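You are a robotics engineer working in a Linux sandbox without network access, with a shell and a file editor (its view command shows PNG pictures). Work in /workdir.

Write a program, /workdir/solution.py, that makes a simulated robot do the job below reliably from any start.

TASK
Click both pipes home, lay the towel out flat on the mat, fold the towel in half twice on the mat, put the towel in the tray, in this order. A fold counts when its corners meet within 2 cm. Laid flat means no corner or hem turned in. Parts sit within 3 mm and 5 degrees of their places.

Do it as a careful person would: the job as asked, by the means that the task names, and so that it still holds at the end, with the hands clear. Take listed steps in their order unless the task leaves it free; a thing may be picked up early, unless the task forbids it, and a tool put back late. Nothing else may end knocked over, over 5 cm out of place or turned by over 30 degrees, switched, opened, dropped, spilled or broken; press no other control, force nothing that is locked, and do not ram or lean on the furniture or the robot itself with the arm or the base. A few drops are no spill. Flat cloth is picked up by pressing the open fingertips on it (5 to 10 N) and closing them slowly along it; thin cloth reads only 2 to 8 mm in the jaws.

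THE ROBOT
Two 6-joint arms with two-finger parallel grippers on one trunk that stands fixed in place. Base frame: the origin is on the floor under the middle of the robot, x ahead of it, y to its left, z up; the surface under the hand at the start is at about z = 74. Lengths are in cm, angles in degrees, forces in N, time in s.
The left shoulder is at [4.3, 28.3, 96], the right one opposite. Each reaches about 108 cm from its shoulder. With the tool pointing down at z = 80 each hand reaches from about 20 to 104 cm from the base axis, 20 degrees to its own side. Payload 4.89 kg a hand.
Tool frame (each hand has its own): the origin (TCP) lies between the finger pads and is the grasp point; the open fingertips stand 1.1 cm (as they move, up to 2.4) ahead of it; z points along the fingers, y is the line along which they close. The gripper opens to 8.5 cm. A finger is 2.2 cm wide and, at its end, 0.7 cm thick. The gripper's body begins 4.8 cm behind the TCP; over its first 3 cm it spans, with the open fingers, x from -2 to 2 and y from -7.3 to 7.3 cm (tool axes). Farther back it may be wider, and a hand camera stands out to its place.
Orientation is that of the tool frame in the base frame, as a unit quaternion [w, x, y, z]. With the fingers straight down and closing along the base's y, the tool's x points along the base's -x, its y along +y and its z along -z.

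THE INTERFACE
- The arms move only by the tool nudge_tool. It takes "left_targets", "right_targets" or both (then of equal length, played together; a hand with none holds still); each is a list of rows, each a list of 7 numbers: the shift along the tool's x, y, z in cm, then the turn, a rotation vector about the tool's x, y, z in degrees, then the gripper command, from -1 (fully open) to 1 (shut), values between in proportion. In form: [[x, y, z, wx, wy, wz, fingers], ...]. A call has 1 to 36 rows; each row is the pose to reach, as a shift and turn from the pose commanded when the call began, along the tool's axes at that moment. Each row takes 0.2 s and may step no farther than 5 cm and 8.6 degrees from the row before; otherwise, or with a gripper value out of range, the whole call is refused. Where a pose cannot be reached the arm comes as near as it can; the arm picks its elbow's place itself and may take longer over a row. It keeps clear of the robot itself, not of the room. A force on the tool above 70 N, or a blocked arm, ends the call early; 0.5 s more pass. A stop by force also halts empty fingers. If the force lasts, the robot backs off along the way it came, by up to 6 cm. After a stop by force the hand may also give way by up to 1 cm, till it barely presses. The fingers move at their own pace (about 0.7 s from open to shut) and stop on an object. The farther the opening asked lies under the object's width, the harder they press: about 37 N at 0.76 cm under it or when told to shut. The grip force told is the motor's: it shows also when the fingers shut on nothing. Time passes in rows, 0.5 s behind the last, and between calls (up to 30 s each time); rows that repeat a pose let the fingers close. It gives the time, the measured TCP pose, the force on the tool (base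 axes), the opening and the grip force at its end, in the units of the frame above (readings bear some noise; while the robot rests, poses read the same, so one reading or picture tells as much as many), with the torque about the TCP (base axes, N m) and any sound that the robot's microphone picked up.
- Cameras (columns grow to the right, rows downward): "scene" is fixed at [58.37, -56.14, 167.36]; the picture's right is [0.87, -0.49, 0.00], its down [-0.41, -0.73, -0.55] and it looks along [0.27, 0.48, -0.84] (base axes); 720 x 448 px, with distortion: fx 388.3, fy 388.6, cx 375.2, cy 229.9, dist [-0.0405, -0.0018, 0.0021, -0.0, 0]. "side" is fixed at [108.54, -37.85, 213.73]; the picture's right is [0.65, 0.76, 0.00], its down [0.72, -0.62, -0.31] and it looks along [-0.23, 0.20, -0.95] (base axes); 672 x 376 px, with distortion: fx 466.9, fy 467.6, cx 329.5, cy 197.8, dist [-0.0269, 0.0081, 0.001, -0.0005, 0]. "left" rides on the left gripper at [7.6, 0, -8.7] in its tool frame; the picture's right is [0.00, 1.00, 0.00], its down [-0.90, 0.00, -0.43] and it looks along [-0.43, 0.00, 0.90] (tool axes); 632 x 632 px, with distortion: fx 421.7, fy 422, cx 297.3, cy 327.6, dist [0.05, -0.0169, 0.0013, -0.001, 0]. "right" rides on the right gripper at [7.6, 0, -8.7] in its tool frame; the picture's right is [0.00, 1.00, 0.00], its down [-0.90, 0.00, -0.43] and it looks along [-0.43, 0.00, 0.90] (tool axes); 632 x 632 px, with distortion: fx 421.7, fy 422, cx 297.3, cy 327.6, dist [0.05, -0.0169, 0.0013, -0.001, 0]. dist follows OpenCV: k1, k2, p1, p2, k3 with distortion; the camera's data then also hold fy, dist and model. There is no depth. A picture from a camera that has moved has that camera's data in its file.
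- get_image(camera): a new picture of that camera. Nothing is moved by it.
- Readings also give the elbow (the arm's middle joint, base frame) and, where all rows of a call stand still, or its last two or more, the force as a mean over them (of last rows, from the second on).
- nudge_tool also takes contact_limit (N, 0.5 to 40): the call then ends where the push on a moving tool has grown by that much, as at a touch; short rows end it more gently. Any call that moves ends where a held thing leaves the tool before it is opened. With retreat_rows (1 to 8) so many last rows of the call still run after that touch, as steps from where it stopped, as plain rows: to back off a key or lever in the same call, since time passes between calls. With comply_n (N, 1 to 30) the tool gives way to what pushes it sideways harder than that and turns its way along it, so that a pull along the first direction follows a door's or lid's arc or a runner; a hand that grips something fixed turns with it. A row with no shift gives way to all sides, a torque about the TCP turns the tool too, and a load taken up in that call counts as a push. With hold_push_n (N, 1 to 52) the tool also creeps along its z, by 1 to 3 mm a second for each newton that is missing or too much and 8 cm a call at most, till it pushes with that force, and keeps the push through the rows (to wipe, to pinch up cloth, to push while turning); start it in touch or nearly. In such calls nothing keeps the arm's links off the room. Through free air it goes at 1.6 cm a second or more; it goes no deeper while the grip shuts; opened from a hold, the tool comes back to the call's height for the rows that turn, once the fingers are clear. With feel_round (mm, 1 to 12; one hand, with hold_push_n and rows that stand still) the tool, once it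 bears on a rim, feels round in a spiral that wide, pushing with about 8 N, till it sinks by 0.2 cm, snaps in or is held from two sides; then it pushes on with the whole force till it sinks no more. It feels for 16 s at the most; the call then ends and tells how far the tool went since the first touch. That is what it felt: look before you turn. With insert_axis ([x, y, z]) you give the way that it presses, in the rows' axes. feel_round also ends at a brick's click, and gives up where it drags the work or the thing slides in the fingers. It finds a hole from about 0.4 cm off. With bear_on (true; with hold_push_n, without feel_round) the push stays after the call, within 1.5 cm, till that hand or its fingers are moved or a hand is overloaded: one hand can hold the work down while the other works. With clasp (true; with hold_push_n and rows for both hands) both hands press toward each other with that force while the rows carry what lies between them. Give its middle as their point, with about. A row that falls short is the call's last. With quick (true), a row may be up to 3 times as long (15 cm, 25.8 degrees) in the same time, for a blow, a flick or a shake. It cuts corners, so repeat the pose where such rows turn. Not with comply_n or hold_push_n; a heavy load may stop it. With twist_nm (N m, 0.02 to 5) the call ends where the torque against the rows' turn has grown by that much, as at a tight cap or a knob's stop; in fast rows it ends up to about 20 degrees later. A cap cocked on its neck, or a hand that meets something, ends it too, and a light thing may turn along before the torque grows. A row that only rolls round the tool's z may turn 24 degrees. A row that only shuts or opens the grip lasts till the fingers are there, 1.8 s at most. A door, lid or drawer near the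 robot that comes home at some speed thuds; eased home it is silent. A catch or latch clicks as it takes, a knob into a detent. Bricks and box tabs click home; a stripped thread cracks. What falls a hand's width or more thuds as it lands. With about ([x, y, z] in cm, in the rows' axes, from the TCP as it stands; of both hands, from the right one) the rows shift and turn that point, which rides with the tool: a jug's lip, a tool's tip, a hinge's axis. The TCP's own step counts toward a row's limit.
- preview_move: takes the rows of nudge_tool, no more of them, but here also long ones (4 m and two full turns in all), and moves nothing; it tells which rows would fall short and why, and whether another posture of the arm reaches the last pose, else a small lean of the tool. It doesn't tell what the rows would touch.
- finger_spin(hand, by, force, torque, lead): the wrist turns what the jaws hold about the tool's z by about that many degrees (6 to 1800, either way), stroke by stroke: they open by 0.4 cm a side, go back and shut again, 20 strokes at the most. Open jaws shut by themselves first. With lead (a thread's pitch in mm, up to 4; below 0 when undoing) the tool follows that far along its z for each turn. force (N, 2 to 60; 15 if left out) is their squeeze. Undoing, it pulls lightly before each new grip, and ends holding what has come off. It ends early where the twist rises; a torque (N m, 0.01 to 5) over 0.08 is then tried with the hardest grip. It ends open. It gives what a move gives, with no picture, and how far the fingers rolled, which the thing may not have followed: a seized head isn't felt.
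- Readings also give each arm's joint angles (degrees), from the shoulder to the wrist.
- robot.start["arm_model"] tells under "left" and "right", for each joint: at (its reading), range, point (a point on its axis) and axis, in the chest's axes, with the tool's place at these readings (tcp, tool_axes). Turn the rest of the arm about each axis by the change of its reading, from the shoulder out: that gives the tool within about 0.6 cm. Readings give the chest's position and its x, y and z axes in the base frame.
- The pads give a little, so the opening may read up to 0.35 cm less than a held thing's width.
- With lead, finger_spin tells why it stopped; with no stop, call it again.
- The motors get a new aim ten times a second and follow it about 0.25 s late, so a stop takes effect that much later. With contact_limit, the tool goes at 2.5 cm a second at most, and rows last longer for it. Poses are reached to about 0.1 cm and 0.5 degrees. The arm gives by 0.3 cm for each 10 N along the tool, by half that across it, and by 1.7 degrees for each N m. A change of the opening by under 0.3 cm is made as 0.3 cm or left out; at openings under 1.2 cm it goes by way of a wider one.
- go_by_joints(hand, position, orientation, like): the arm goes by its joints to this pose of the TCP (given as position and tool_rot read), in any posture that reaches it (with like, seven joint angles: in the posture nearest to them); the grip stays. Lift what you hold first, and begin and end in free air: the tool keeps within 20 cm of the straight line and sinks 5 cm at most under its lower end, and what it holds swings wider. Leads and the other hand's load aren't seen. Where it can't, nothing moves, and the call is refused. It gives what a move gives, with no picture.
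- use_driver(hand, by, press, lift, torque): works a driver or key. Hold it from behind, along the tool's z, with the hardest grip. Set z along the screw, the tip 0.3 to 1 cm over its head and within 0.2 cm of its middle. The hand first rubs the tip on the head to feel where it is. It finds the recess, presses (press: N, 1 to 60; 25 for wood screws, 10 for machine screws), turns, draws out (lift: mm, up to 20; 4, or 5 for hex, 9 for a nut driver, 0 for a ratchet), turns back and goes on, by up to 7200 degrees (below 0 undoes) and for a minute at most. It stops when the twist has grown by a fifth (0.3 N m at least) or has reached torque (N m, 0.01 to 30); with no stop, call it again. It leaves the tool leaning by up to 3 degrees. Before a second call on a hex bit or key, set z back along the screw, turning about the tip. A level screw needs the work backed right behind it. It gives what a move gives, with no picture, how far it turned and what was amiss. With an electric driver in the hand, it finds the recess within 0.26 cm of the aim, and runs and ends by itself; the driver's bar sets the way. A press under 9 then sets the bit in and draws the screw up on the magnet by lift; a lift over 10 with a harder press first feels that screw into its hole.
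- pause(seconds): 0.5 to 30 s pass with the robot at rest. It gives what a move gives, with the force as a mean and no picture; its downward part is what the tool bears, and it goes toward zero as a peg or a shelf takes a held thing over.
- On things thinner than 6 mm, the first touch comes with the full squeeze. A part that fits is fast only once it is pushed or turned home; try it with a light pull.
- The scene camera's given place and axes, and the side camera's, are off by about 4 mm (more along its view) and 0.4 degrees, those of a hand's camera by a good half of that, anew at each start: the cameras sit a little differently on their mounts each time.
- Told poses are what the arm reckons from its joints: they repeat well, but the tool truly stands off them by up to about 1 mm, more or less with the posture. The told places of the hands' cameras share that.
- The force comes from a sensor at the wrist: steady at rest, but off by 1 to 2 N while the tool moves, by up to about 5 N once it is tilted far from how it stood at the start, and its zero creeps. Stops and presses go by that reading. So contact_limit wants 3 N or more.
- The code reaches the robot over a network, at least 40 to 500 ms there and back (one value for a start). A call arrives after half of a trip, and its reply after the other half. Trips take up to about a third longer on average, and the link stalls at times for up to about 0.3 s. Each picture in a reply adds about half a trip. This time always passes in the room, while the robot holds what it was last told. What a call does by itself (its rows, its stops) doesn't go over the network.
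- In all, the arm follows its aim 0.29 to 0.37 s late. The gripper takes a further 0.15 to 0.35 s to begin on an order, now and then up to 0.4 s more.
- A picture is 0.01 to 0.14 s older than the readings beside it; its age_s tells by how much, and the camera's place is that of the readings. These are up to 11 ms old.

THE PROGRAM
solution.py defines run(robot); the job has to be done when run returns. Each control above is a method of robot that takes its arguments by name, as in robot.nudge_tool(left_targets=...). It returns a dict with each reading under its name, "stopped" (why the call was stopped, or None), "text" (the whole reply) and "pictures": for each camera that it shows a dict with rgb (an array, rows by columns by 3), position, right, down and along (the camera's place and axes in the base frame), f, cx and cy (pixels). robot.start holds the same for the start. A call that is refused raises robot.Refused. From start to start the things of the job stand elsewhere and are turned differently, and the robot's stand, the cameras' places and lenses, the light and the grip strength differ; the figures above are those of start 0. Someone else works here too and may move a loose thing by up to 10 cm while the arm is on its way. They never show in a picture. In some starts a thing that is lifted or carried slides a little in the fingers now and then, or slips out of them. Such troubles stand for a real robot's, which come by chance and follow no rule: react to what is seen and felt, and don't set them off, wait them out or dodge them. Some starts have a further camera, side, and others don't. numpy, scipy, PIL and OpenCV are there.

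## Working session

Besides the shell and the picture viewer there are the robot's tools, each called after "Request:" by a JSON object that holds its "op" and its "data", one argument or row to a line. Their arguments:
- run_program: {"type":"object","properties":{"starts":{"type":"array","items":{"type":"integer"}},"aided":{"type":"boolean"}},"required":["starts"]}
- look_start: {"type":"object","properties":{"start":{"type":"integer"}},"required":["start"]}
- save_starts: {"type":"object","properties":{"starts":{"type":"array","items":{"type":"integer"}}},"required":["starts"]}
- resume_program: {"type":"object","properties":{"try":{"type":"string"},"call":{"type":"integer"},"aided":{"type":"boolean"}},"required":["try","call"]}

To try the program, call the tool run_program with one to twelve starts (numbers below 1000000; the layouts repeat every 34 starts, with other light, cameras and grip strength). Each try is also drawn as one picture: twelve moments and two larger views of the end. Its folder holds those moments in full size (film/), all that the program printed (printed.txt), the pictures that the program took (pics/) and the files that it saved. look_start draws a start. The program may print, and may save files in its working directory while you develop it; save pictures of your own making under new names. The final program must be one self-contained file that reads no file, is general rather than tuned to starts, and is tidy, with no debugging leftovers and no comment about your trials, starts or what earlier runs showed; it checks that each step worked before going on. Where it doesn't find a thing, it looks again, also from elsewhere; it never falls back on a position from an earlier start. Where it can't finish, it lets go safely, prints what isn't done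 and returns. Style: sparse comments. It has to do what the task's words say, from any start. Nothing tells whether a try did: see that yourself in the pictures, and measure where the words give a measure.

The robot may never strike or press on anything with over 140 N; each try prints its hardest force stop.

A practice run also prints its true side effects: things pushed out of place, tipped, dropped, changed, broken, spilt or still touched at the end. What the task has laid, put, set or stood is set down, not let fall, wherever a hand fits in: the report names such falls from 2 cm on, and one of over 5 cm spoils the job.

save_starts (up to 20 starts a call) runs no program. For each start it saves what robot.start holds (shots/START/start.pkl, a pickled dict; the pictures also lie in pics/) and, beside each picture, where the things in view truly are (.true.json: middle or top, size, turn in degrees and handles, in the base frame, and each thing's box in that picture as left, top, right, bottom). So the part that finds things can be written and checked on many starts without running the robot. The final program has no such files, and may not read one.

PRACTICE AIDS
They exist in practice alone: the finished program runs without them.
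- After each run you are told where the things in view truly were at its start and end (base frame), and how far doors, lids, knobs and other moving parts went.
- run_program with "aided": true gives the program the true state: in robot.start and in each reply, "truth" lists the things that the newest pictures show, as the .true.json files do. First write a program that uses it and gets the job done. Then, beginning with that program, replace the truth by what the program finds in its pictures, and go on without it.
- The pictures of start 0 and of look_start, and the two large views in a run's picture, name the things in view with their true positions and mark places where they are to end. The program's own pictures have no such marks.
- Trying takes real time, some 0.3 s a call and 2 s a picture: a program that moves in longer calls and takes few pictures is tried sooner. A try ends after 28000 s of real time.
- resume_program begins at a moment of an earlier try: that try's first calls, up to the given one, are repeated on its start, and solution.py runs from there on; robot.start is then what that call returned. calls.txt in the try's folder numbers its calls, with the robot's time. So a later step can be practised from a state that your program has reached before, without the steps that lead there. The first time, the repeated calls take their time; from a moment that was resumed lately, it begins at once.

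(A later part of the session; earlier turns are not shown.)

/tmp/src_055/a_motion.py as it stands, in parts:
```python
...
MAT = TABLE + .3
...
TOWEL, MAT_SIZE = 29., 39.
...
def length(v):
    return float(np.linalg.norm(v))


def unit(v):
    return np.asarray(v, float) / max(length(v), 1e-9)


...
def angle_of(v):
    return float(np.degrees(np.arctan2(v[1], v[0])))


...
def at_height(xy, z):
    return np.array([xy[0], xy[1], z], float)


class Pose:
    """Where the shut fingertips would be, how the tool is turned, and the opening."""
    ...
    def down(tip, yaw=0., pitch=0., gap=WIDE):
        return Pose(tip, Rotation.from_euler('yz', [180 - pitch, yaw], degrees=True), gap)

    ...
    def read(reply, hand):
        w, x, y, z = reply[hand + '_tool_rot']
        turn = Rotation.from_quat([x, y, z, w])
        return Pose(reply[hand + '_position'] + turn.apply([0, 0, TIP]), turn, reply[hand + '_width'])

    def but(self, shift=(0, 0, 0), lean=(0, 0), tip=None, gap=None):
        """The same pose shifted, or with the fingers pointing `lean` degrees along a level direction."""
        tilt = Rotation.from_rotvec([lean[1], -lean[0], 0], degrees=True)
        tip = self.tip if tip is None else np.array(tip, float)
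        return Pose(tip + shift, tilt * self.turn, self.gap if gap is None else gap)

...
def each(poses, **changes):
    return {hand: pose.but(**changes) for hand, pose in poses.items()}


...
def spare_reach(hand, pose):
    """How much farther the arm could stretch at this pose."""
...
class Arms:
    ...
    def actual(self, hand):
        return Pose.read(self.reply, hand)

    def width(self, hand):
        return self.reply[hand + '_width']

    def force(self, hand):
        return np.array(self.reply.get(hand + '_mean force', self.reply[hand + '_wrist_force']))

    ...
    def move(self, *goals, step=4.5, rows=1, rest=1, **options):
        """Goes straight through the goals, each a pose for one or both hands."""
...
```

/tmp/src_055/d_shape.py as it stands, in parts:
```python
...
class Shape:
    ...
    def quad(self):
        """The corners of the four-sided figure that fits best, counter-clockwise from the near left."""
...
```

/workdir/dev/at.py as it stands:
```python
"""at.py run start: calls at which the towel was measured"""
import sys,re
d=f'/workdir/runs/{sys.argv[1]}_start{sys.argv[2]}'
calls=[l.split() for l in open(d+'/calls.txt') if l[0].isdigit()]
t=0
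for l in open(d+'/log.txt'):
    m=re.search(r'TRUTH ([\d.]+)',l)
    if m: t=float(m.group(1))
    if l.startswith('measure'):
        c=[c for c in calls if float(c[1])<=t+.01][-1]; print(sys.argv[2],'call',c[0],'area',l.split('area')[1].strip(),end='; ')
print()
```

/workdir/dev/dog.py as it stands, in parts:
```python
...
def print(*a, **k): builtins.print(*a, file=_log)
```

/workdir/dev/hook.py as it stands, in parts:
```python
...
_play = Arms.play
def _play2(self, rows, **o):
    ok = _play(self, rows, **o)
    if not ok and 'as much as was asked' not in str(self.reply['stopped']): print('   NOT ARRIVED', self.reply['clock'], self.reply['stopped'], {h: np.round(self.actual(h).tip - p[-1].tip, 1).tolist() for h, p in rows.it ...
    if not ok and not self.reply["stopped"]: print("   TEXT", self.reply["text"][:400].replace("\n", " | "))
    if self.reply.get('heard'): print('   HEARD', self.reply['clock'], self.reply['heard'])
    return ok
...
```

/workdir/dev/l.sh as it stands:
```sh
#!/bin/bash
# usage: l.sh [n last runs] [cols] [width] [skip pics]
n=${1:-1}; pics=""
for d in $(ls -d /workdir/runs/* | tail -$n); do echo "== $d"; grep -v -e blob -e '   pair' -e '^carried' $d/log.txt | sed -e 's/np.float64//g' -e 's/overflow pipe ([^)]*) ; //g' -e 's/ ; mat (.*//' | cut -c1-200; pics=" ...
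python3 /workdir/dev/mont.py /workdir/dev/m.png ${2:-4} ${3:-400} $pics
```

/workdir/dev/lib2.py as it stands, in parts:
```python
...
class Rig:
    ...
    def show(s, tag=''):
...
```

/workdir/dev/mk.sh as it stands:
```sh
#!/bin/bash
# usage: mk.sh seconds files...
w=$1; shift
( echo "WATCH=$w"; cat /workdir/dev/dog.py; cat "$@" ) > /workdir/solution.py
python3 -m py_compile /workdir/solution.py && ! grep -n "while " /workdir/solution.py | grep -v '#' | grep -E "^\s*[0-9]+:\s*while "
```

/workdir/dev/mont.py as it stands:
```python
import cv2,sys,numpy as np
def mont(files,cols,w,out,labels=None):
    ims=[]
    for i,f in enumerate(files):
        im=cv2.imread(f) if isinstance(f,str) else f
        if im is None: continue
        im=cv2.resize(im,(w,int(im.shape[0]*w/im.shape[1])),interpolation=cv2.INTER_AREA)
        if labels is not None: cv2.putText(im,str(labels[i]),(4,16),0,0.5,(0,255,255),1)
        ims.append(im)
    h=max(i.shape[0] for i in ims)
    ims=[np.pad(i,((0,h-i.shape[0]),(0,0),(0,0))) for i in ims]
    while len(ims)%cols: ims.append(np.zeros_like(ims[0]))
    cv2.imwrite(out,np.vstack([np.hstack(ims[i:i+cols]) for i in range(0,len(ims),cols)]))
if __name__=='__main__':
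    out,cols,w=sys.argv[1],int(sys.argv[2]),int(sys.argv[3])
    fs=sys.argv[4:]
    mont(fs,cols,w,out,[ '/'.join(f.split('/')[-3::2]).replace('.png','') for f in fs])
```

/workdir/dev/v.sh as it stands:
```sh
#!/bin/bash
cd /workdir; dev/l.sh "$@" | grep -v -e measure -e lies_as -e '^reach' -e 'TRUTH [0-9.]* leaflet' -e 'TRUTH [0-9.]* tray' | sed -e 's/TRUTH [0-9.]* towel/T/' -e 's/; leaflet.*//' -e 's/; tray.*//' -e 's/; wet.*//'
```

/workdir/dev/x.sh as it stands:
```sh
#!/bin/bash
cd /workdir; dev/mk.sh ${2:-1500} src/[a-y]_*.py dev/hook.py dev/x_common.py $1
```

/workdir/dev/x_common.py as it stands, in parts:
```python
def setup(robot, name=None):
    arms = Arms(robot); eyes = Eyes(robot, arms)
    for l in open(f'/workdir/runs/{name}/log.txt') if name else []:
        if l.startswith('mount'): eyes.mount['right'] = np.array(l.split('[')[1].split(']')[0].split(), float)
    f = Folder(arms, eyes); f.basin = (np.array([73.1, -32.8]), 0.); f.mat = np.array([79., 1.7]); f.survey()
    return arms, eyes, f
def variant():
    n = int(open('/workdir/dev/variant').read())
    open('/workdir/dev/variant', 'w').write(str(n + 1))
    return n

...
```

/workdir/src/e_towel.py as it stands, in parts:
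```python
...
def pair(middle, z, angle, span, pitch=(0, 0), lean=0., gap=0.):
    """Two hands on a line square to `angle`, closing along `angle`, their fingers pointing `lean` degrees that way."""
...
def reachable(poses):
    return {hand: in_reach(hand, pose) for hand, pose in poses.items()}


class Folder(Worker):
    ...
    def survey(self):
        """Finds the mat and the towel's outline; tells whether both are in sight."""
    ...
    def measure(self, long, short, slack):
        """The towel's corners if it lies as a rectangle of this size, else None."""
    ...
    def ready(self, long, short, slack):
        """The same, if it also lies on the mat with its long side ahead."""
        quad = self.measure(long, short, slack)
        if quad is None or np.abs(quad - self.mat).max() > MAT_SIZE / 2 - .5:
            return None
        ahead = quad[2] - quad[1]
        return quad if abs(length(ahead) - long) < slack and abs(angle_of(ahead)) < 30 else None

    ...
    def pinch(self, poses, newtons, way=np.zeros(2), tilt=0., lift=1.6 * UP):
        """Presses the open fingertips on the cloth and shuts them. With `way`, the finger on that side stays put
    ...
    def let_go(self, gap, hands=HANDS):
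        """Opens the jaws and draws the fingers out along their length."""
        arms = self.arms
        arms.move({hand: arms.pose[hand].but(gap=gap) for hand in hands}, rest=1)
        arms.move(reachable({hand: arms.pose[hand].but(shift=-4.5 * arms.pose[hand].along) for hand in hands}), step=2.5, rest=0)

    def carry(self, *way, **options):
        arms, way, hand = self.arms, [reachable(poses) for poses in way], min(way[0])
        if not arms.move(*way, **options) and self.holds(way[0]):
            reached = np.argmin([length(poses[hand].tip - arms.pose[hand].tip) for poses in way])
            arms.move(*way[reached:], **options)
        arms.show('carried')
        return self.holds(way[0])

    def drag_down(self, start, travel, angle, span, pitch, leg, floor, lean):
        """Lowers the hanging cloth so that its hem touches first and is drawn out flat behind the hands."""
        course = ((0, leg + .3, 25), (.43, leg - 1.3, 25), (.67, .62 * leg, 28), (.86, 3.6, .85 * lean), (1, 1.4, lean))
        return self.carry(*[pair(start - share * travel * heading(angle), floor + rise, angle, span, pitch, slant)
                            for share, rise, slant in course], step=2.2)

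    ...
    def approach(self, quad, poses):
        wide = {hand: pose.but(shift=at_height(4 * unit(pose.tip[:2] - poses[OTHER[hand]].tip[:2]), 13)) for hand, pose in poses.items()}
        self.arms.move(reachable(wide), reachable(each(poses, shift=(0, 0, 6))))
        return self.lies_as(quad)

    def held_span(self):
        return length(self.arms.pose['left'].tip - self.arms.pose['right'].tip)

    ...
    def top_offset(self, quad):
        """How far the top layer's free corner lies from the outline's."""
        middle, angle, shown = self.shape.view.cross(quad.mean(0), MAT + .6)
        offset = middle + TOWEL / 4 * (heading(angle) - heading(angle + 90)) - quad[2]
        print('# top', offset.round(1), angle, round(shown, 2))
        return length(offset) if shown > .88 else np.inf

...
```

```bash
cd /workdir; dev/v.sh 2 6 250 1
```

```text
== /workdir/runs/057_start128
      T ([[91.7, -7.8, 75.2], [62.5, -7.8, 74.9], [62.4, -7.7, 74.6], [91.7, -7.4, 74.6]], 'top', 75.4, 'D', [29.2, 0.3, 29.3, 0.7, 29.3, 29.2])
variant 0
spare {'right': -2.3}
   NOT ARRIVED 197.8 None {'right': [-0.1, 0.0, 3.7]}
   TEXT clock: 197.8 | left_position: [64.03, 38.04, 100.45] | left_tool_rot: [-0.002, 0.002, 1.0, 0.002] | left_wrist_force: [0.3, -0.3, -0.1] | left_ft_torque: [0.03, 0.04, -0.01] | left_width: 8.51
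   NOT ARRIVED 199.1 None {'right': [-0.3, -0.1, 5.6]}
   TEXT clock: 199.1 | left_position: [64.03, 38.03, 100.44] | left_tool_rot: [-0.002, 0.002, 1.0, 0.002] | left_wrist_force: [-0.3, -1.0, -0.9] | left_ft_torque: [0.15, -0.05, -0.01] | left_width: 8.
   NOT ARRIVED 200.4 None {'right': [-0.4, -0.2, 4.6]}
   TEXT clock: 200.4 | left_position: [64.03, 38.02, 100.44] | left_tool_rot: [-0.002, 0.002, 1.0, 0.002] | left_wrist_force: [0.0, -0.9, -0.9] | left_ft_torque: [0.13, 0.0, -0.02] | left_width: 8.51 
pinched t 207.2 | r [84.58, -1.71, 77.47] F[1.0, -1.0, 0.0] w0.0  
      T ([[88.9, -8.0, 75.2], [62.5, -7.8, 74.9], [62.4, -7.7, 74.6], [89.0, -7.6, 74.6]], 'top', 77.0, 'D', [26.4, 0.3, 26.6, 0.7, 26.5, 26.5]) ; pipe holder ([96.0, -29.3, 74.8], 0, 
open t 215.7 | r [67.52, -1.55, 77.7] F[0.4, 3.0, -0.8] w3.53  
# top [-12.2   0.6] 2 1.0
== /workdir/runs/058_start128
      T ([[91.7, -7.8, 75.2], [62.5, -7.8, 74.9], [62.4, -7.7, 74.6], [91.7, -7.4, 74.6]], 'top', 75.4, 'D', [29.2, 0.3, 29.3, 0.7, 29.3, 29.2])
variant 1
spare {'right': -0.8, 'left': 3.4}
   NOT ARRIVED 197.6 None {'right': [-0.1, -0.0, 3.5], 'left': [-0.1, -0.0, 3.1]}
   TEXT clock: 197.6 | left_position: [89.88, 5.84, 81.49] | left_tool_rot: [0.126, 0.684, 0.695, -0.18] | left_wrist_force: [0.7, -0.2, -0.4] | left_ft_torque: [0.0, 0.08, -0.02] | left_width: 5.25 |
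   NOT ARRIVED 201.0 None {'right': [-0.3, -0.0, 2.4], 'left': [0.0, 0.1, 1.8]}
   TEXT clock: 201.0 | left_position: [89.97, 6.01, 77.4] | left_tool_rot: [0.13, 0.683, 0.697, -0.174] | left_wrist_force: [1.4, 0.5, 0.1] | left_ft_torque: [-0.05, 0.16, -0.07] | left_width: 5.25 | 
pinched t 207.6 | l [86.96, 4.87, 78.3] F[0.9, 0.2, -0.6] w0.07 | r [86.56, -5.75, 77.83] F[1.3, -0.7, -0.1] w0.33  
      T ([[86.6, -7.9, 78.4], [63.0, -8.1, 74.9], [62.9, -8.0, 74.6], [86.7, -7.5, 78.0]], 'top', 78.4, 'D', [23.9, 0.3, 24.0, 0.6, 24.0, 23.9]) ; pipe holder ([96.0, -29.3, 74.8], 0, 
      T ([[80.4, -7.5, 82.1], [63.0, -8.1, 74.9], [62.9, -8.0, 74.6], [80.6, -7.2, 81.8]], 'top', 82.1, 'D', [18.8, 0.3, 19.1, 0.5, 19.0, 18.9])
      T ([[69.4, -7.4, 80.3], [63.0, -8.1, 74.9], [62.8, -8.0, 74.6], [69.6, -7.1, 80.3]], 'top', 80.3, 'D', [8.4, 0.4, 8.9, 0.4, 8.7, 8.6])
      T ([[65.7, -7.8, 76.8], [62.7, -7.9, 75.0], [62.6, -7.9, 74.6], [66.1, -7.7, 77.0]], 'top', 77.3, 'D', [3.5, 0.4, 4.2, 0.5, 3.8, 3.9])
open t 216.2 | l [67.53, 4.81, 77.73] F[-1.1, 1.0, -0.7] w3.53 | r [67.54, -5.41, 77.77] F[0.2, 3.0, -0.8] w3.53  
      T ([[63.8, -7.5, 74.8], [62.6, -8.0, 74.7], [62.6, -7.9, 74.6], [65.1, -7.8, 76.0]], 'top', 76.3, 'D', [1.3, 0.1, 2.9, 1.8, 1.3, 2.8])
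# top [1.4 0.2] 0 0.98
```

View /workdir/dev/m.png

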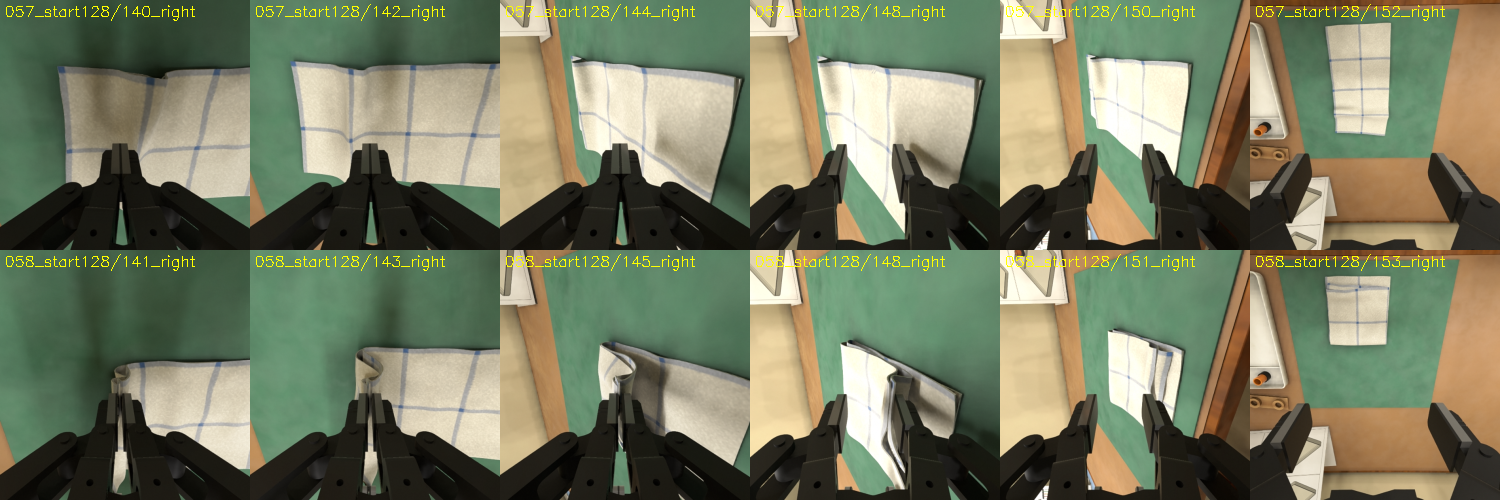

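```bash
cd /workdir && cat >> dev/x_common.py <<'E'

def fold1y(f, quad, x=83.8):
    left, right = (quad[0] + quad[3]) / 2, (quad[1] + quad[2]) / 2
    middle, angle, gap = (left + right) / 2, angle_of(left - right) - 90, 4
    poses = pair(middle, MAT + .1, angle, length(left - right) - 4, gap=gap)
    f.approach(quad, poses); f.pinch(poses, 7)
    span, leg = f.held_span(), (TOWEL - gap) / 2
    start = np.array([x, f.mat[1]])
    f.carry(pair(middle, MAT + leg + 3, angle, span), pair(start, MAT + leg + 3, 0, span, lean=28), step=2.2, rest=2)
    f.drag_down(start, 20, 0, span, (0, 0), leg, MAT, 42); f.let_go(1.5)

def fold2y(f, q, inset=6, depth=4.6, newtons=12, endlean=60, z=2.2, opening=3.5, bias=0., lean0=4, tilt=4, out=((4, 1.5), (7, 6)), looks=True):
    """left -> right with the right hand; inset from the open (far) edge"""
    arms = f.arms; gap = depth + .7; h = 'right'
    look = lambda: looks and f.eyes.look(h)
    src = q[3] + inset * unit(q[0] - q[3]); dst = q[2] + inset * unit(q[1] - q[2]); way = unit(dst - src); mid = (src + dst) / 2
    R = length(dst - src) / 2 - depth
    first, last = angle_of(q[3] - q[0]), angle_of(q[2] - q[1])
    at = lambda c, rise, lean, yaw=last, gap=0: {h: Pose.down(at_height(c, MAT + rise), yaw, 0, gap).but(lean=lean * way)}
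    P = at(src + (depth - gap / 2) * way, .1, lean0, first, gap)
    print('spare', {h: round(spare_reach(h, p), 1) for h, p in P.items()})
    arms.move(reachable(each(P, shift=(0, 0, 13))), reachable(each(P, shift=(0, 0, 6))))
    f.pinch(P, newtons, way, tilt, at_height(2.5 * way, 3.5))
    f.carry(at(mid - .35 * R * way, .72 * R, -5, first), step=1.8); look()
    f.carry(at(mid + .15 * R * way, .86 * R, -.4 * endlean), at(mid + .6 * R * way, .66 * R, -.75 * endlean), at(mid + (R - .8 + bias) * way, 4, -endlean), at(mid + (R + bias) * way, z, -endlean), step=1.8); look()
    up = at_height(-way * np.cos(np.radians(endlean)), np.sin(np.radians(endlean)))
    arms.move({h: arms.pose[h].but(gap=opening, shift=(opening / 2 - .3) * up)}, rows=4, rest=2); look(); arms.show('open')
    arms.move(*[{h: arms.pose[h].but(shift=at_height(a * way, r))} for a, r in out], step=1.2, rest=0); look()
E
cat > dev/x1.py <<'E'
def run(robot):
    arms, eyes, f = setup(robot, '055_start128')
    q = f.ready(TOWEL, TOWEL, 1.6)
    fold1y(f, q); f.survey(); q = f.measure(TOWEL, TOWEL / 2, 1.6)
    fold2y(f, q)
    f.survey(); q = f.measure(14.5, 14.5, 5); f.top_offset(f.shape.quad())
E
dev/x.sh dev/x1.py
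```

```text
(no output)
```

Request:
{"op": "resume_program", "data": {
  "try": "055_start128",
  "call": 88,
  "aided": true
}}

```text
start 128: the program ran to its end; ended at 213 s after 32 calls; force stops 0; side effects: none; picture: runs/059_start128/film.png
truly, at the start (base frame, cm): overflow pipe middle [96.4, -25.8, 76.6], turned 173.0 degrees; overflow pipe middle [95.6, -32.8, 76.6], turned 173.0 degrees; towel middle [77.6, 34.7, 75.7], its own corners [[74.4, 43.0, 74.1], [81.9, 38.4, 74.1], [79.9, 20.9, 74.5], [66.4, 36.4, 74.2]], 32% lying open; mat top [79.0, 1.7, 74.3], turned -90.0 degrees; wet tray top [73.2, -32.8, 74.4], turned -90.0 degrees; tray middle [76.0, -32.8, 75.4], turned -90.0 degrees
truly, at the end (base frame, cm): overflow pipe middle [87.0, -27.7, 76.4], turned 173.0 degrees; overflow pipe middle [87.0, -37.7, 76.4], turned 173.0 degrees; towel middle [69.9, -4.8, 74.8], its own corners [[77.0, -10.3, 74.8], [76.9, -13.1, 74.8], [76.6, -13.3, 74.6], [77.0, -9.5, 74.9]], 29% lying open; mat top [79.0, 1.7, 74.3], turned -90.0 degrees; wet tray top [73.1, -32.7, 74.4], turned -90.0 degrees
```

```bash
cd /workdir; dev/v.sh 1 3 440 2; python3 dev/at.py 059 128
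```

```text
== /workdir/runs/059_start128
      T ([[93.4, 18.0, 74.7], [94.8, -11.4, 74.6], [65.1, -13.0, 74.4], [64.0, 16.4, 74.4]], 'top', 74.9, 'D', [29.4, 29.7, 29.4, 29.4, 42.0, 41.5])
pinched t 172.0 | l [78.72, 15.18, 75.67] F[0.7, -0.3, -0.8] w0.23 | r [80.27, -10.26, 75.77] F[0.0, -0.4, 0.0] w0.23  
      T ([[77.1, 16.3, 75.3], [77.0, -12.8, 74.9], [76.7, -13.1, 74.6], [76.6, 16.2, 74.7]], 'top', 75.7, 'D', [29.1, 0.5, 29.3, 0.8, 29.4, 29.0])
spare {'right': 5.3}
pinched t 199.1 | r [70.85, 9.54, 77.36] F[0.7, -0.3, 0.9] w0.23  
      T ([[76.9, 4.8, 83.1], [77.0, -12.9, 74.9], [76.7, -13.2, 74.6], [76.0, 5.6, 83.3]], 'top', 83.3, 'D', [19.5, 0.5, 20.7, 1.2, 19.9, 20.3])
      T ([[76.6, -10.5, 75.3], [76.9, -13.1, 74.9], [76.6, -13.3, 74.6], [75.8, -10.1, 76.0]], 'top', 77.5, 'D', [2.6, 0.5, 3.6, 1.1, 2.9, 3.4])
      T ([[76.9, -10.4, 74.8], [76.9, -13.1, 74.8], [76.6, -13.3, 74.6], [76.8, -9.5, 74.9]], 'top', 77.1, 'D', [2.7, 0.4, 3.8, 0.9, 2.9, 3.6])
open t 206.4 | r [71.01, -7.8, 77.74] F[-1.0, 1.3, -0.8] w3.46  
      T ([[77.0, -10.3, 74.8], [76.9, -13.1, 74.8], [76.6, -13.3, 74.6], [77.0, -9.5, 74.9]], 'top', 76.7, 'D', [2.8, 0.4, 3.8, 0.8, 3.0, 3.6])
# top [0.7 4.1] 4 0.96
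128 call 89 area 857; 128 call 103 area 435; 128 call 117 area 241; 
```

View /workdir/dev/m.png

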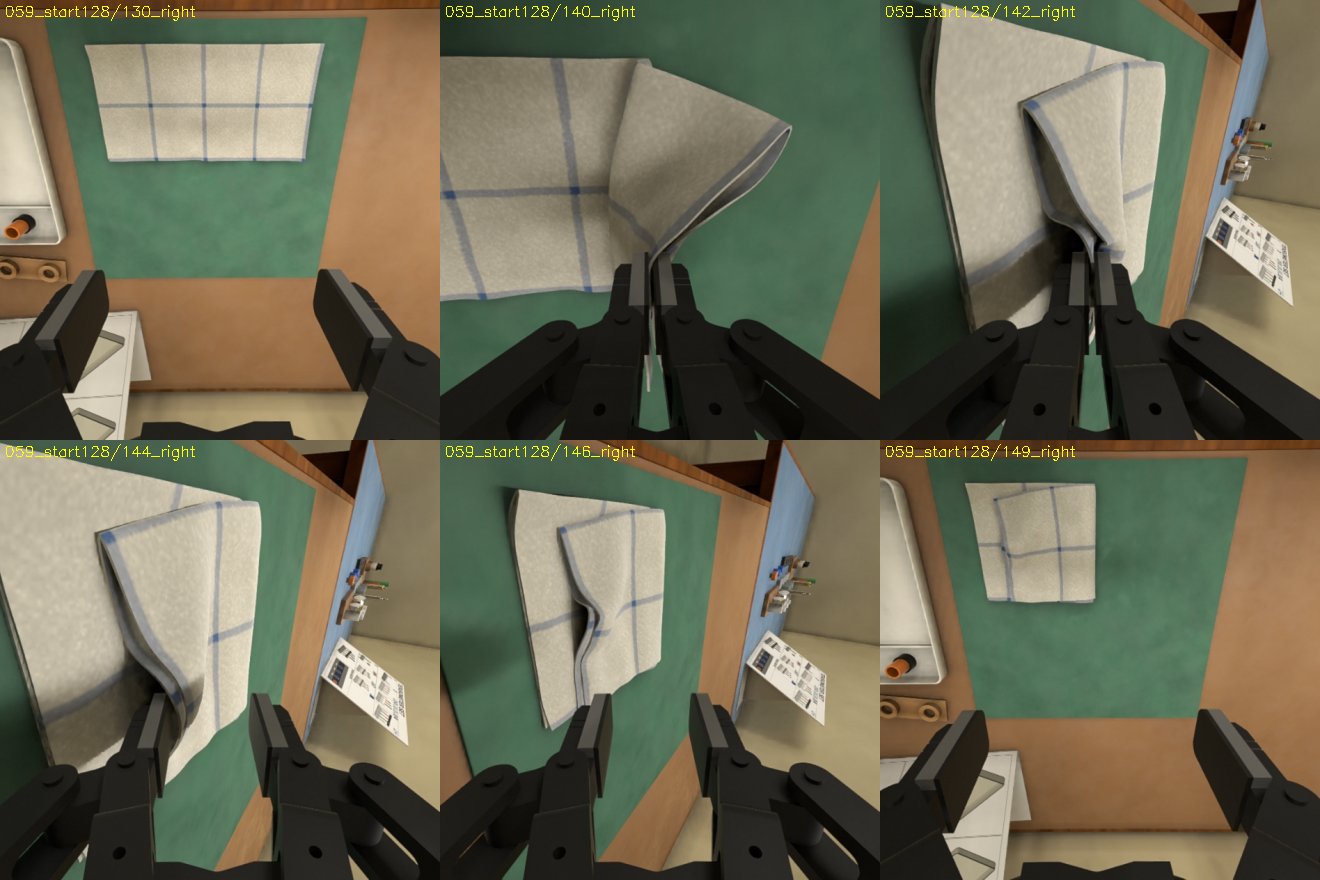

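```bash
cd /workdir && cat > dev/x1.py <<'E'
def run(robot):
    arms, eyes, f = setup(robot, '055_start128')
    q = f.measure(TOWEL, TOWEL / 2, 1.6)
    v = variant(); print('variant', v)
    if v == 0: fold2y(f, q, inset=7, bias=3.3)
    if v == 1: fold2y(f, q, inset=7, bias=3.3, endlean=35, z=3)
    if v == 2: fold2y(f, q, inset=7, depth=2.3, newtons=9, lean0=6, tilt=6, bias=1.5, endlean=45)
    f.survey(); q = f.measure(14.5, 14.5, 5); f.top_offset(f.shape.quad())
E
echo 0 > dev/variant; dev/x.sh dev/x1.py
```

```text
(no output)
```

Request:
{"op": "resume_program", "data": {
  "try": "059_start128",
  "call": 103,
  "aided": true
}}

```text
start 128: the program ran to its end; ended at 215 s after 18 calls; force stops 0; side effects: none; picture: runs/060_start128/film.png
truly, at the start (base frame, cm): overflow pipe middle [96.4, -25.8, 76.6], turned 173.0 degrees; overflow pipe middle [95.6, -32.8, 76.6], turned 173.0 degrees; towel middle [77.6, 34.7, 75.7], its own corners [[74.4, 43.0, 74.1], [81.9, 38.4, 74.1], [79.9, 20.9, 74.5], [66.4, 36.4, 74.2]], 32% lying open; mat top [79.0, 1.7, 74.3], turned -90.0 degrees; wet tray top [73.2, -32.8, 74.4], turned -90.0 degrees; tray middle [76.0, -32.8, 75.4], turned -90.0 degrees
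truly, at the end (base frame, cm): overflow pipe middle [87.1, -28.6, 76.4], turned 174.0 degrees; overflow pipe middle [87.3, -38.6, 76.4], turned 174.0 degrees; towel middle [69.9, -6.6, 74.9], its own corners [[76.2, -14.9, 74.4], [77.0, -13.0, 74.7], [76.7, -13.2, 74.5], [77.3, -11.8, 74.9]], 27% lying open; mat top [79.0, 1.7, 74.3], turned -90.0 degrees; wet tray top [73.4, -33.9, 74.4], turned -89.0 degrees
```

Request:
{"op": "resume_program", "data": {
  "try": "059_start128",
  "call": 103,
  "aided": true
}}

```text
start 128: the program ran to its end; ended at 213 s after 18 calls; force stops 0; side effects: none; picture: runs/061_start128/film.png
truly, at the start (base frame, cm): overflow pipe middle [96.4, -25.8, 76.6], turned 173.0 degrees; overflow pipe middle [95.6, -32.8, 76.6], turned 173.0 degrees; towel middle [77.6, 34.7, 75.7], its own corners [[74.4, 43.0, 74.1], [81.9, 38.4, 74.1], [79.9, 20.9, 74.5], [66.4, 36.4, 74.2]], 32% lying open; mat top [79.0, 1.7, 74.3], turned -90.0 degrees; wet tray top [73.2, -32.8, 74.4], turned -90.0 degrees; tray middle [76.0, -32.8, 75.4], turned -90.0 degrees
truly, at the end (base frame, cm): overflow pipe middle [87.0, -27.7, 76.4], turned 173.0 degrees; overflow pipe middle [87.0, -37.7, 76.4], turned 173.0 degrees; towel middle [69.7, -6.1, 74.7], its own corners [[76.7, -13.3, 74.7], [76.9, -13.1, 74.6], [76.7, -13.3, 74.5], [76.5, -12.2, 74.9]], 25% lying open; mat top [79.0, 1.7, 74.3], turned -90.0 degrees; wet tray top [73.1, -32.7, 74.4], turned -90.0 degrees
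```

Request:
{"op": "resume_program", "data": {
  "try": "059_start128",
  "call": 103,
  "aided": true
}}

```text
start 128: the program ran to its end; ended at 213 s after 18 calls; force stops 0; side effects: none; picture: runs/062_start128/film.png
truly, at the start (base frame, cm): overflow pipe middle [96.4, -25.8, 76.6], turned 173.0 degrees; overflow pipe middle [95.6, -32.8, 76.6], turned 173.0 degrees; towel middle [77.6, 34.7, 75.7], its own corners [[74.4, 43.0, 74.1], [81.9, 38.4, 74.1], [79.9, 20.9, 74.5], [66.4, 36.4, 74.2]], 32% lying open; mat top [79.0, 1.7, 74.3], turned -90.0 degrees; wet tray top [73.2, -32.8, 74.4], turned -90.0 degrees; tray middle [76.0, -32.8, 75.4], turned -90.0 degrees
truly, at the end (base frame, cm): overflow pipe middle [87.0, -27.7, 76.4], turned 173.0 degrees; overflow pipe middle [87.0, -37.7, 76.4], turned 173.0 degrees; towel middle [69.8, -6.4, 74.8], its own corners [[76.6, -14.2, 74.5], [76.9, -13.0, 74.6], [76.7, -13.3, 74.5], [76.5, -12.6, 75.0]], 27% lying open; mat top [79.0, 1.7, 74.3], turned -90.0 degrees; wet tray top [73.1, -32.7, 74.4], turned -90.0 degrees
```

```bash
cd /workdir; dev/v.sh 3 5 290 1
```

```text
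== /workdir/runs/060_start128
      T ([[77.1, 16.3, 75.3], [77.0, -12.8, 74.9], [76.7, -13.1, 74.6], [76.6, 16.2, 74.7]], 'top', 75.7, 'D', [29.1, 0.5, 29.3, 0.8, 29.4, 29.0])
variant 0
spare {'right': 6.0}
pinched t 201.1 | r [69.87, 9.52, 77.37] F[-0.6, -0.7, 1.3] w0.2  
      T ([[76.2, 4.0, 83.9], [77.0, -12.9, 74.9], [76.7, -13.2, 74.6], [76.3, 4.8, 82.4]], 'top', 83.9, 'D', [19.2, 0.5, 19.6, 1.7, 19.6, 19.2]) 
      T ([[75.4, -14.8, 75.4], [77.0, -13.0, 74.8], [76.7, -13.2, 74.6], [76.8, -11.8, 74.8]], 'top', 81.0, 'D', [2.5, 0.4, 1.4, 3.4, 2.2, 1.2]) 
      T ([[75.5, -15.0, 74.9], [77.0, -13.0, 74.7], [76.7, -13.2, 74.5], [77.0, -11.9, 74.7]], 'top', 77.8, 'D', [2.5, 0.4, 1.3, 3.4, 2.2, 1.1]) 
open t 208.6 | r [70.02, -11.14, 77.82] F[-0.7, 1.0, -0.2] w3.56  
      T ([[76.2, -14.9, 74.4], [77.0, -13.0, 74.7], [76.7, -13.2, 74.5], [77.3, -11.8, 74.9]], 'top', 77.6, 'D', [2.1, 0.4, 1.6, 3.3, 1.8, 1.3])
# top [0.7 3.1] 8 0.79
== /workdir/runs/061_start128
      T ([[77.1, 16.3, 75.3], [77.0, -12.8, 74.9], [76.7, -13.1, 74.6], [76.6, 16.2, 74.7]], 'top', 75.7, 'D', [29.1, 0.5, 29.3, 0.8, 29.4, 29.0])
variant 1
spare {'right': 6.0}
pinched t 199.5 | r [69.94, 10.71, 77.98] F[0.9, -0.3, 0.2] w0.2  
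      T ([[76.4, 3.0, 82.1], [77.0, -12.9, 74.9], [76.7, -13.2, 74.6], [76.2, 3.9, 81.0]], 'top', 82.4, 'D', [17.5, 0.5, 18.3, 1.4, 17.9, 17.9]) 
      T ([[76.5, -13.2, 76.4], [76.9, -13.1, 74.9], [76.7, -13.3, 74.6], [76.3, -12.1, 76.3]], 'top', 77.8, 'D', [1.6, 0.4, 2.1, 1.1, 1.8, 1.8])
      T ([[76.7, -13.3, 74.7], [76.9, -13.1, 74.6], [76.7, -13.3, 74.5], [76.5, -12.2, 74.9]], 'top', 75.8, 'D', [0.3, 0.3, 1.2, 1.1, 0.2, 1.0])
open t 206.8 | r [69.93, -10.65, 78.18] F[-0.7, 0.3, -0.2] w3.56  
# top [0.1 1.4] 2 1.0
== /workdir/runs/062_start128
      T ([[77.1, 16.3, 75.3], [77.0, -12.8, 74.9], [76.7, -13.1, 74.6], [76.6, 16.2, 74.7]], 'top', 75.7, 'D', [29.1, 0.5, 29.3, 0.8, 29.4, 29.0])
variant 2
spare {'right': 4.5}
pinched t 198.9 | r [69.97, 11.8, 77.53] F[1.2, 0.1, 1.2] w0.2  
      T ([[76.3, 4.2, 85.0], [77.0, -12.9, 74.9], [76.7, -13.2, 74.6], [76.4, 5.4, 83.8]], 'top', 85.0, 'D', [19.9, 0.5, 20.8, 1.7, 20.3, 20.4]) 
      T ([[76.6, -14.1, 76.5], [76.9, -13.0, 74.9], [76.6, -13.3, 74.6], [76.5, -12.5, 76.0]], 'top', 77.9, 'D', [2.0, 0.5, 1.6, 1.7, 2.1, 1.3]) ; pipe holder ([96.0, -29.3, 74.8], 0, 
      T ([[76.5, -14.3, 74.9], [76.9, -13.0, 74.7], [76.6, -13.3, 74.6], [76.3, -12.6, 75.1]], 'top', 77.3, 'D', [1.4, 0.4, 0.9, 1.7, 1.0, 0.8])
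open t 207.1 | r [70.0, -11.32, 77.59] F[-0.2, 0.7, -1.0] w3.53  
      T ([[76.6, -14.2, 74.5], [76.9, -13.0, 74.6], [76.7, -13.3, 74.5], [76.5, -12.6, 75.0]], 'top', 76.6, 'D', [1.2, 0.4, 0.9, 1.7, 0.9, 0.7])
# top [0.3 1.9] 2 1.0
```

View /workdir/dev/m.png

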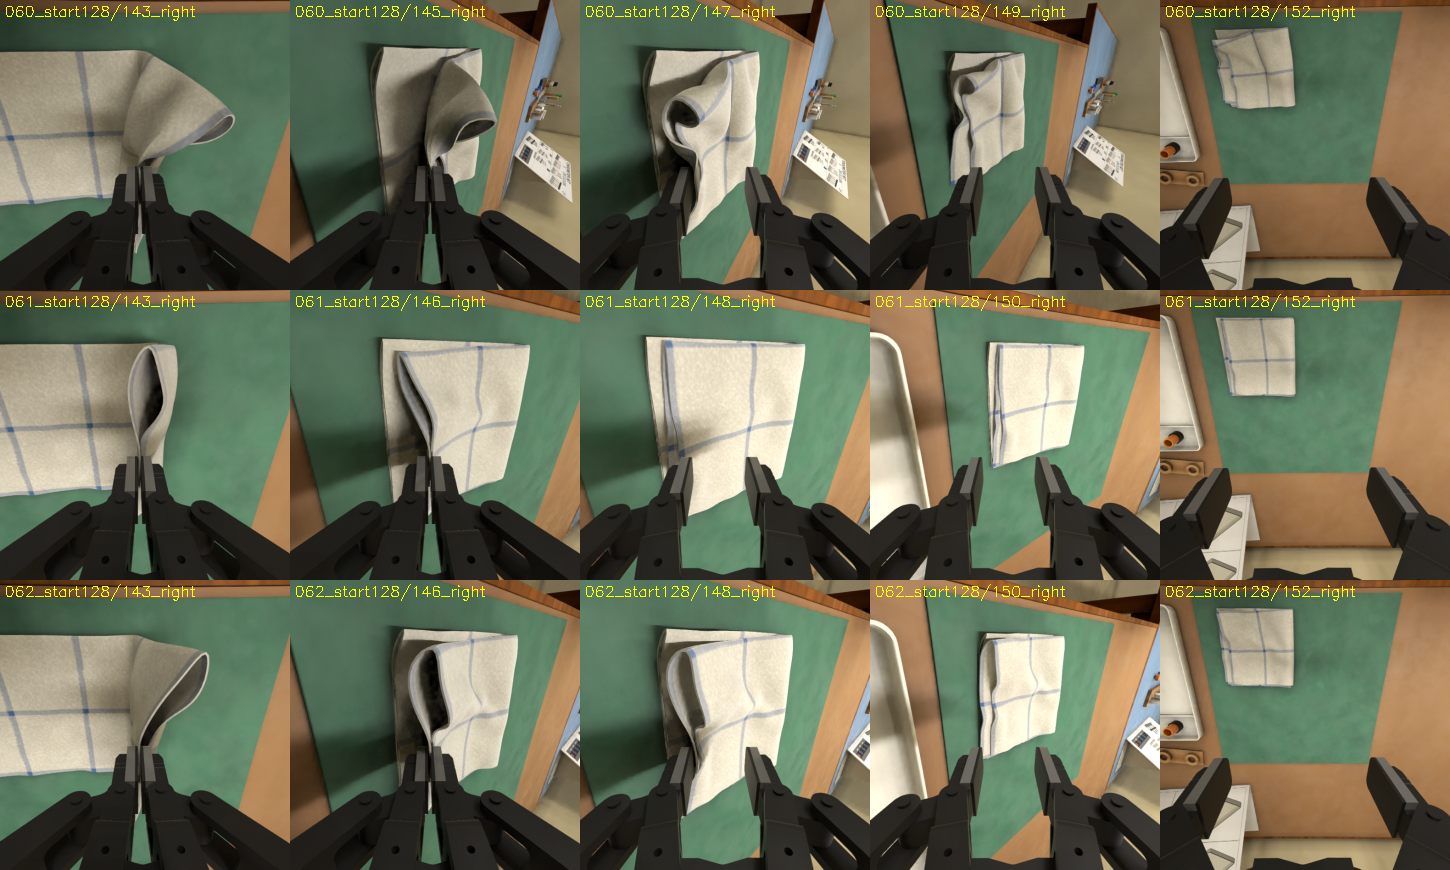

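```bash
cd /workdir && for r in 060 061; do ls runs/${r}_start128 | tr '\n' ' '; tail -19 runs/${r}_start128/calls.txt | head -10 | tr '\n' ';'; echo; done; head -5 runs/061_start128/calls.txt; cat runs/061_start128/printed.txt | head
```

```text
calls.txt film film.png log.txt pics printed.txt solution.py 103 186.5 s nudge_tool;104 187.8 s nudge_tool;105 187.9 s get_image;106 190.7 s nudge_tool;107 191.9 s nudge_tool;108 193.8 s nudge_tool;109 195.1 s nudge_tool;110 199.2 s nudge_tool;111 201.1 s nudge_tool;112 202.8 s nudge_tool;
calls.txt film film.png log.txt pics printed.txt solution.py 103 186.5 s nudge_tool;104 187.8 s nudge_tool;105 187.9 s get_image;106 190.7 s nudge_tool;107 191.8 s nudge_tool;108 193.7 s nudge_tool;109 195.0 s nudge_tool;110 197.6 s nudge_tool;111 199.5 s nudge_tool;112 201.2 s nudge_tool;
1 1.5 s nudge_tool
2 4.2 s nudge_tool
3 4.4 s get_image
4 7.8 s nudge_tool
5 7.9 s get_image
```

```bash
cd /workdir && python3 - <<'E'
p='dev/hook.py'; s=open(p).read()
s=s.replace("""    ok = _play(self, rows, **o)
""","""    t0 = self.reply['clock']
    ok = _play(self, rows, **o)
    if 'hold_push_n' in o and len(next(iter(rows.values()))) > 6:
        odd = [l for l in self.reply['text'].split('\\n') if not l.startswith(('left_', 'right_', 'clock', 'chest')) and l.strip()]
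        print('   PUSHROWS', len(next(iter(rows.values()))), 'dt', round(self.reply['clock'] - t0, 1), {h: (np.round(self.actual(h).tip - p[-1].tip, 2).tolist(), self.width(h), self.force(h).tolist()) for h, p in rows.items()}, odd)
""")
open(p,'w').write(s)
E
cat > dev/x1.py <<'E'
def run(robot):
    arms, eyes, f = setup(robot, '055_start128')
    q = f.measure(TOWEL, TOWEL / 2, 1.6)
    v = variant(); print('variant', v)
    fold2y(f, q, inset=7, bias=3.3, endlean=35, z=3)
    f.survey(); q = f.measure(14.5, 14.5, 5); f.top_offset(f.shape.quad())
E
echo 0 > dev/variant; dev/x.sh dev/x1.py; sed -i 's/cut -c1-200/cut -c1-420/' dev/l.sh
```

```text
(no output)
```

Request:
{"op": "resume_program", "data": {
  "try": "059_start128",
  "call": 103,
  "aided": true
}}

```text
start 128: the program ran to its end; ended at 214 s after 18 calls; force stops 0; side effects: none; picture: runs/063_start128/film.png
truly, at the start (base frame, cm): overflow pipe middle [96.4, -25.8, 76.6], turned 173.0 degrees; overflow pipe middle [95.6, -32.8, 76.6], turned 173.0 degrees; towel middle [77.6, 34.7, 75.7], its own corners [[74.4, 43.0, 74.1], [81.9, 38.4, 74.1], [79.9, 20.9, 74.5], [66.4, 36.4, 74.2]], 32% lying open; mat top [79.0, 1.7, 74.3], turned -90.0 degrees; wet tray top [73.2, -32.8, 74.4], turned -90.0 degrees; tray middle [76.0, -32.8, 75.4], turned -90.0 degrees
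truly, at the end (base frame, cm): overflow pipe middle [87.0, -27.7, 76.4], turned 173.0 degrees; overflow pipe middle [87.0, -37.7, 76.4], turned 173.0 degrees; towel middle [69.6, -7.0, 74.9], its own corners [[75.9, -15.5, 74.4], [77.0, -12.9, 74.8], [76.7, -13.2, 74.5], [75.7, -13.9, 74.9]], 26% lying open; mat top [79.0, 1.7, 74.3], turned -90.0 degrees; wet tray top [73.1, -32.7, 74.4], turned -90.0 degrees
```

Request:
{"op": "resume_program", "data": {
  "try": "059_start128",
  "call": 103,
  "aided": true
}}

```text
start 128: the program ran to its end; ended at 214 s after 18 calls; force stops 0; side effects: none; picture: runs/064_start128/film.png
truly, at the start (base frame, cm): overflow pipe middle [96.4, -25.8, 76.6], turned 173.0 degrees; overflow pipe middle [95.6, -32.8, 76.6], turned 173.0 degrees; towel middle [77.6, 34.7, 75.7], its own corners [[74.4, 43.0, 74.1], [81.9, 38.4, 74.1], [79.9, 20.9, 74.5], [66.4, 36.4, 74.2]], 32% lying open; mat top [79.0, 1.7, 74.3], turned -90.0 degrees; wet tray top [73.2, -32.8, 74.4], turned -90.0 degrees; tray middle [76.0, -32.8, 75.4], turned -90.0 degrees
truly, at the end (base frame, cm): overflow pipe middle [87.0, -27.7, 76.4], turned 173.0 degrees; overflow pipe middle [87.0, -37.7, 76.4], turned 173.0 degrees; towel middle [69.7, -6.9, 74.9], its own corners [[76.2, -15.3, 74.4], [76.9, -13.0, 74.6], [76.7, -13.3, 74.5], [76.4, -13.4, 74.9]], 26% lying open; mat top [79.0, 1.7, 74.3], turned -90.0 degrees; wet tray top [73.1, -32.7, 74.4], turned -90.0 degrees
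```

```bash
cd /workdir; dev/v.sh 2 5 290 1
```

```text
== /workdir/runs/063_start128
      T ([[77.1, 16.3, 75.3], [77.0, -12.8, 74.9], [76.7, -13.1, 74.6], [76.6, 16.2, 74.7]], 'top', 75.7, 'D', [29.1, 0.5, 29.3, 0.8, 29.4, 29.0])
variant 0
spare {'right': 6.0}
   PUSHROWS 14 dt 3.5 {'right': ([0.1, -0.02, 0.43], 0.59, [0.8, 2.43, 11.99])} ["right joints allow a turn about the tool's z of: [140.0, -210.0]"]
pinched t 200.4 | r [69.91, 9.45, 77.39] F[0.9, -0.5, 0.6] w0.23  
      T ([[76.1, 6.4, 83.2], [77.0, -12.9, 74.9], [76.7, -13.2, 74.6], [75.6, 7.1, 82.7]], 'top', 83.5, 'D', [21.0, 0.5, 21.9, 1.0, 21.4, 21.5]) 
      T ([[75.6, -14.8, 77.5], [77.0, -13.0, 74.9], [76.7, -13.2, 74.6], [75.6, -13.5, 76.7]], 'top', 81.7, 'D', [3.5, 0.5, 2.4, 1.5, 3.5, 2.3])
      T ([[75.5, -15.2, 76.8], [76.9, -12.9, 75.0], [76.7, -13.2, 74.6], [73.9, -13.2, 76.5]], 'top', 80.6, 'D', [3.2, 0.5, 3.4, 2.6, 3.2, 3.4])
open t 207.7 | r [69.9, -10.56, 78.06] F[-0.7, -0.2, -0.8] w3.46  
      T ([[75.9, -15.5, 74.4], [77.0, -12.9, 74.8], [76.7, -13.2, 74.5], [75.7, -13.9, 74.9]], 'top', 76.7, 'D', [2.9, 0.5, 1.3, 1.7, 2.4, 1.6])
# top [0.  1.7] 2 1.0
== /workdir/runs/064_start128
      T ([[77.1, 16.3, 75.3], [77.0, -12.8, 74.9], [76.7, -13.1, 74.6], [76.6, 16.2, 74.7]], 'top', 75.7, 'D', [29.1, 0.5, 29.3, 0.8, 29.4, 29.0])
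variant 1
spare {'right': 6.0}
   PUSHROWS 14 dt 3.5 {'right': ([0.05, 0.03, 0.44], 0.26, [1.28, 2.43, 12.51])} ["right joints allow a turn about the tool's z of: [140.0, -210.0]"]
pinched t 200.4 | r [69.85, 9.48, 77.37] F[1.0, -0.4, 0.6] w0.23  
      T ([[76.2, 5.7, 83.6], [77.0, -12.9, 74.9], [76.7, -13.2, 74.6], [76.1, 6.0, 83.0]], 'top', 83.6, 'D', [20.5, 0.5, 21.0, 0.7, 20.9, 20.6]) 
      T ([[76.0, -14.3, 77.9], [76.9, -13.0, 74.9], [76.7, -13.3, 74.5], [76.0, -13.0, 76.8]], 'top', 80.4, 'D', [3.4, 0.5, 2.4, 1.7, 3.6, 2.1])
      T ([[75.6, -15.0, 77.0], [76.9, -13.0, 75.0], [76.7, -13.3, 74.6], [76.0, -13.2, 76.2]], 'top', 78.5, 'D', [3.1, 0.5, 1.7, 2.0, 3.1, 1.5])
open t 207.8 | r [69.85, -10.62, 78.16] F[-0.8, -0.2, -0.5] w3.46  
      T ([[76.2, -15.3, 74.4], [76.9, -13.0, 74.6], [76.7, -13.3, 74.5], [76.4, -13.4, 74.9]], 'top', 76.9, 'D', [2.4, 0.4, 0.5, 2.0, 2.1, 0.7])
# top [0.8 2.1] 4 1.0
```

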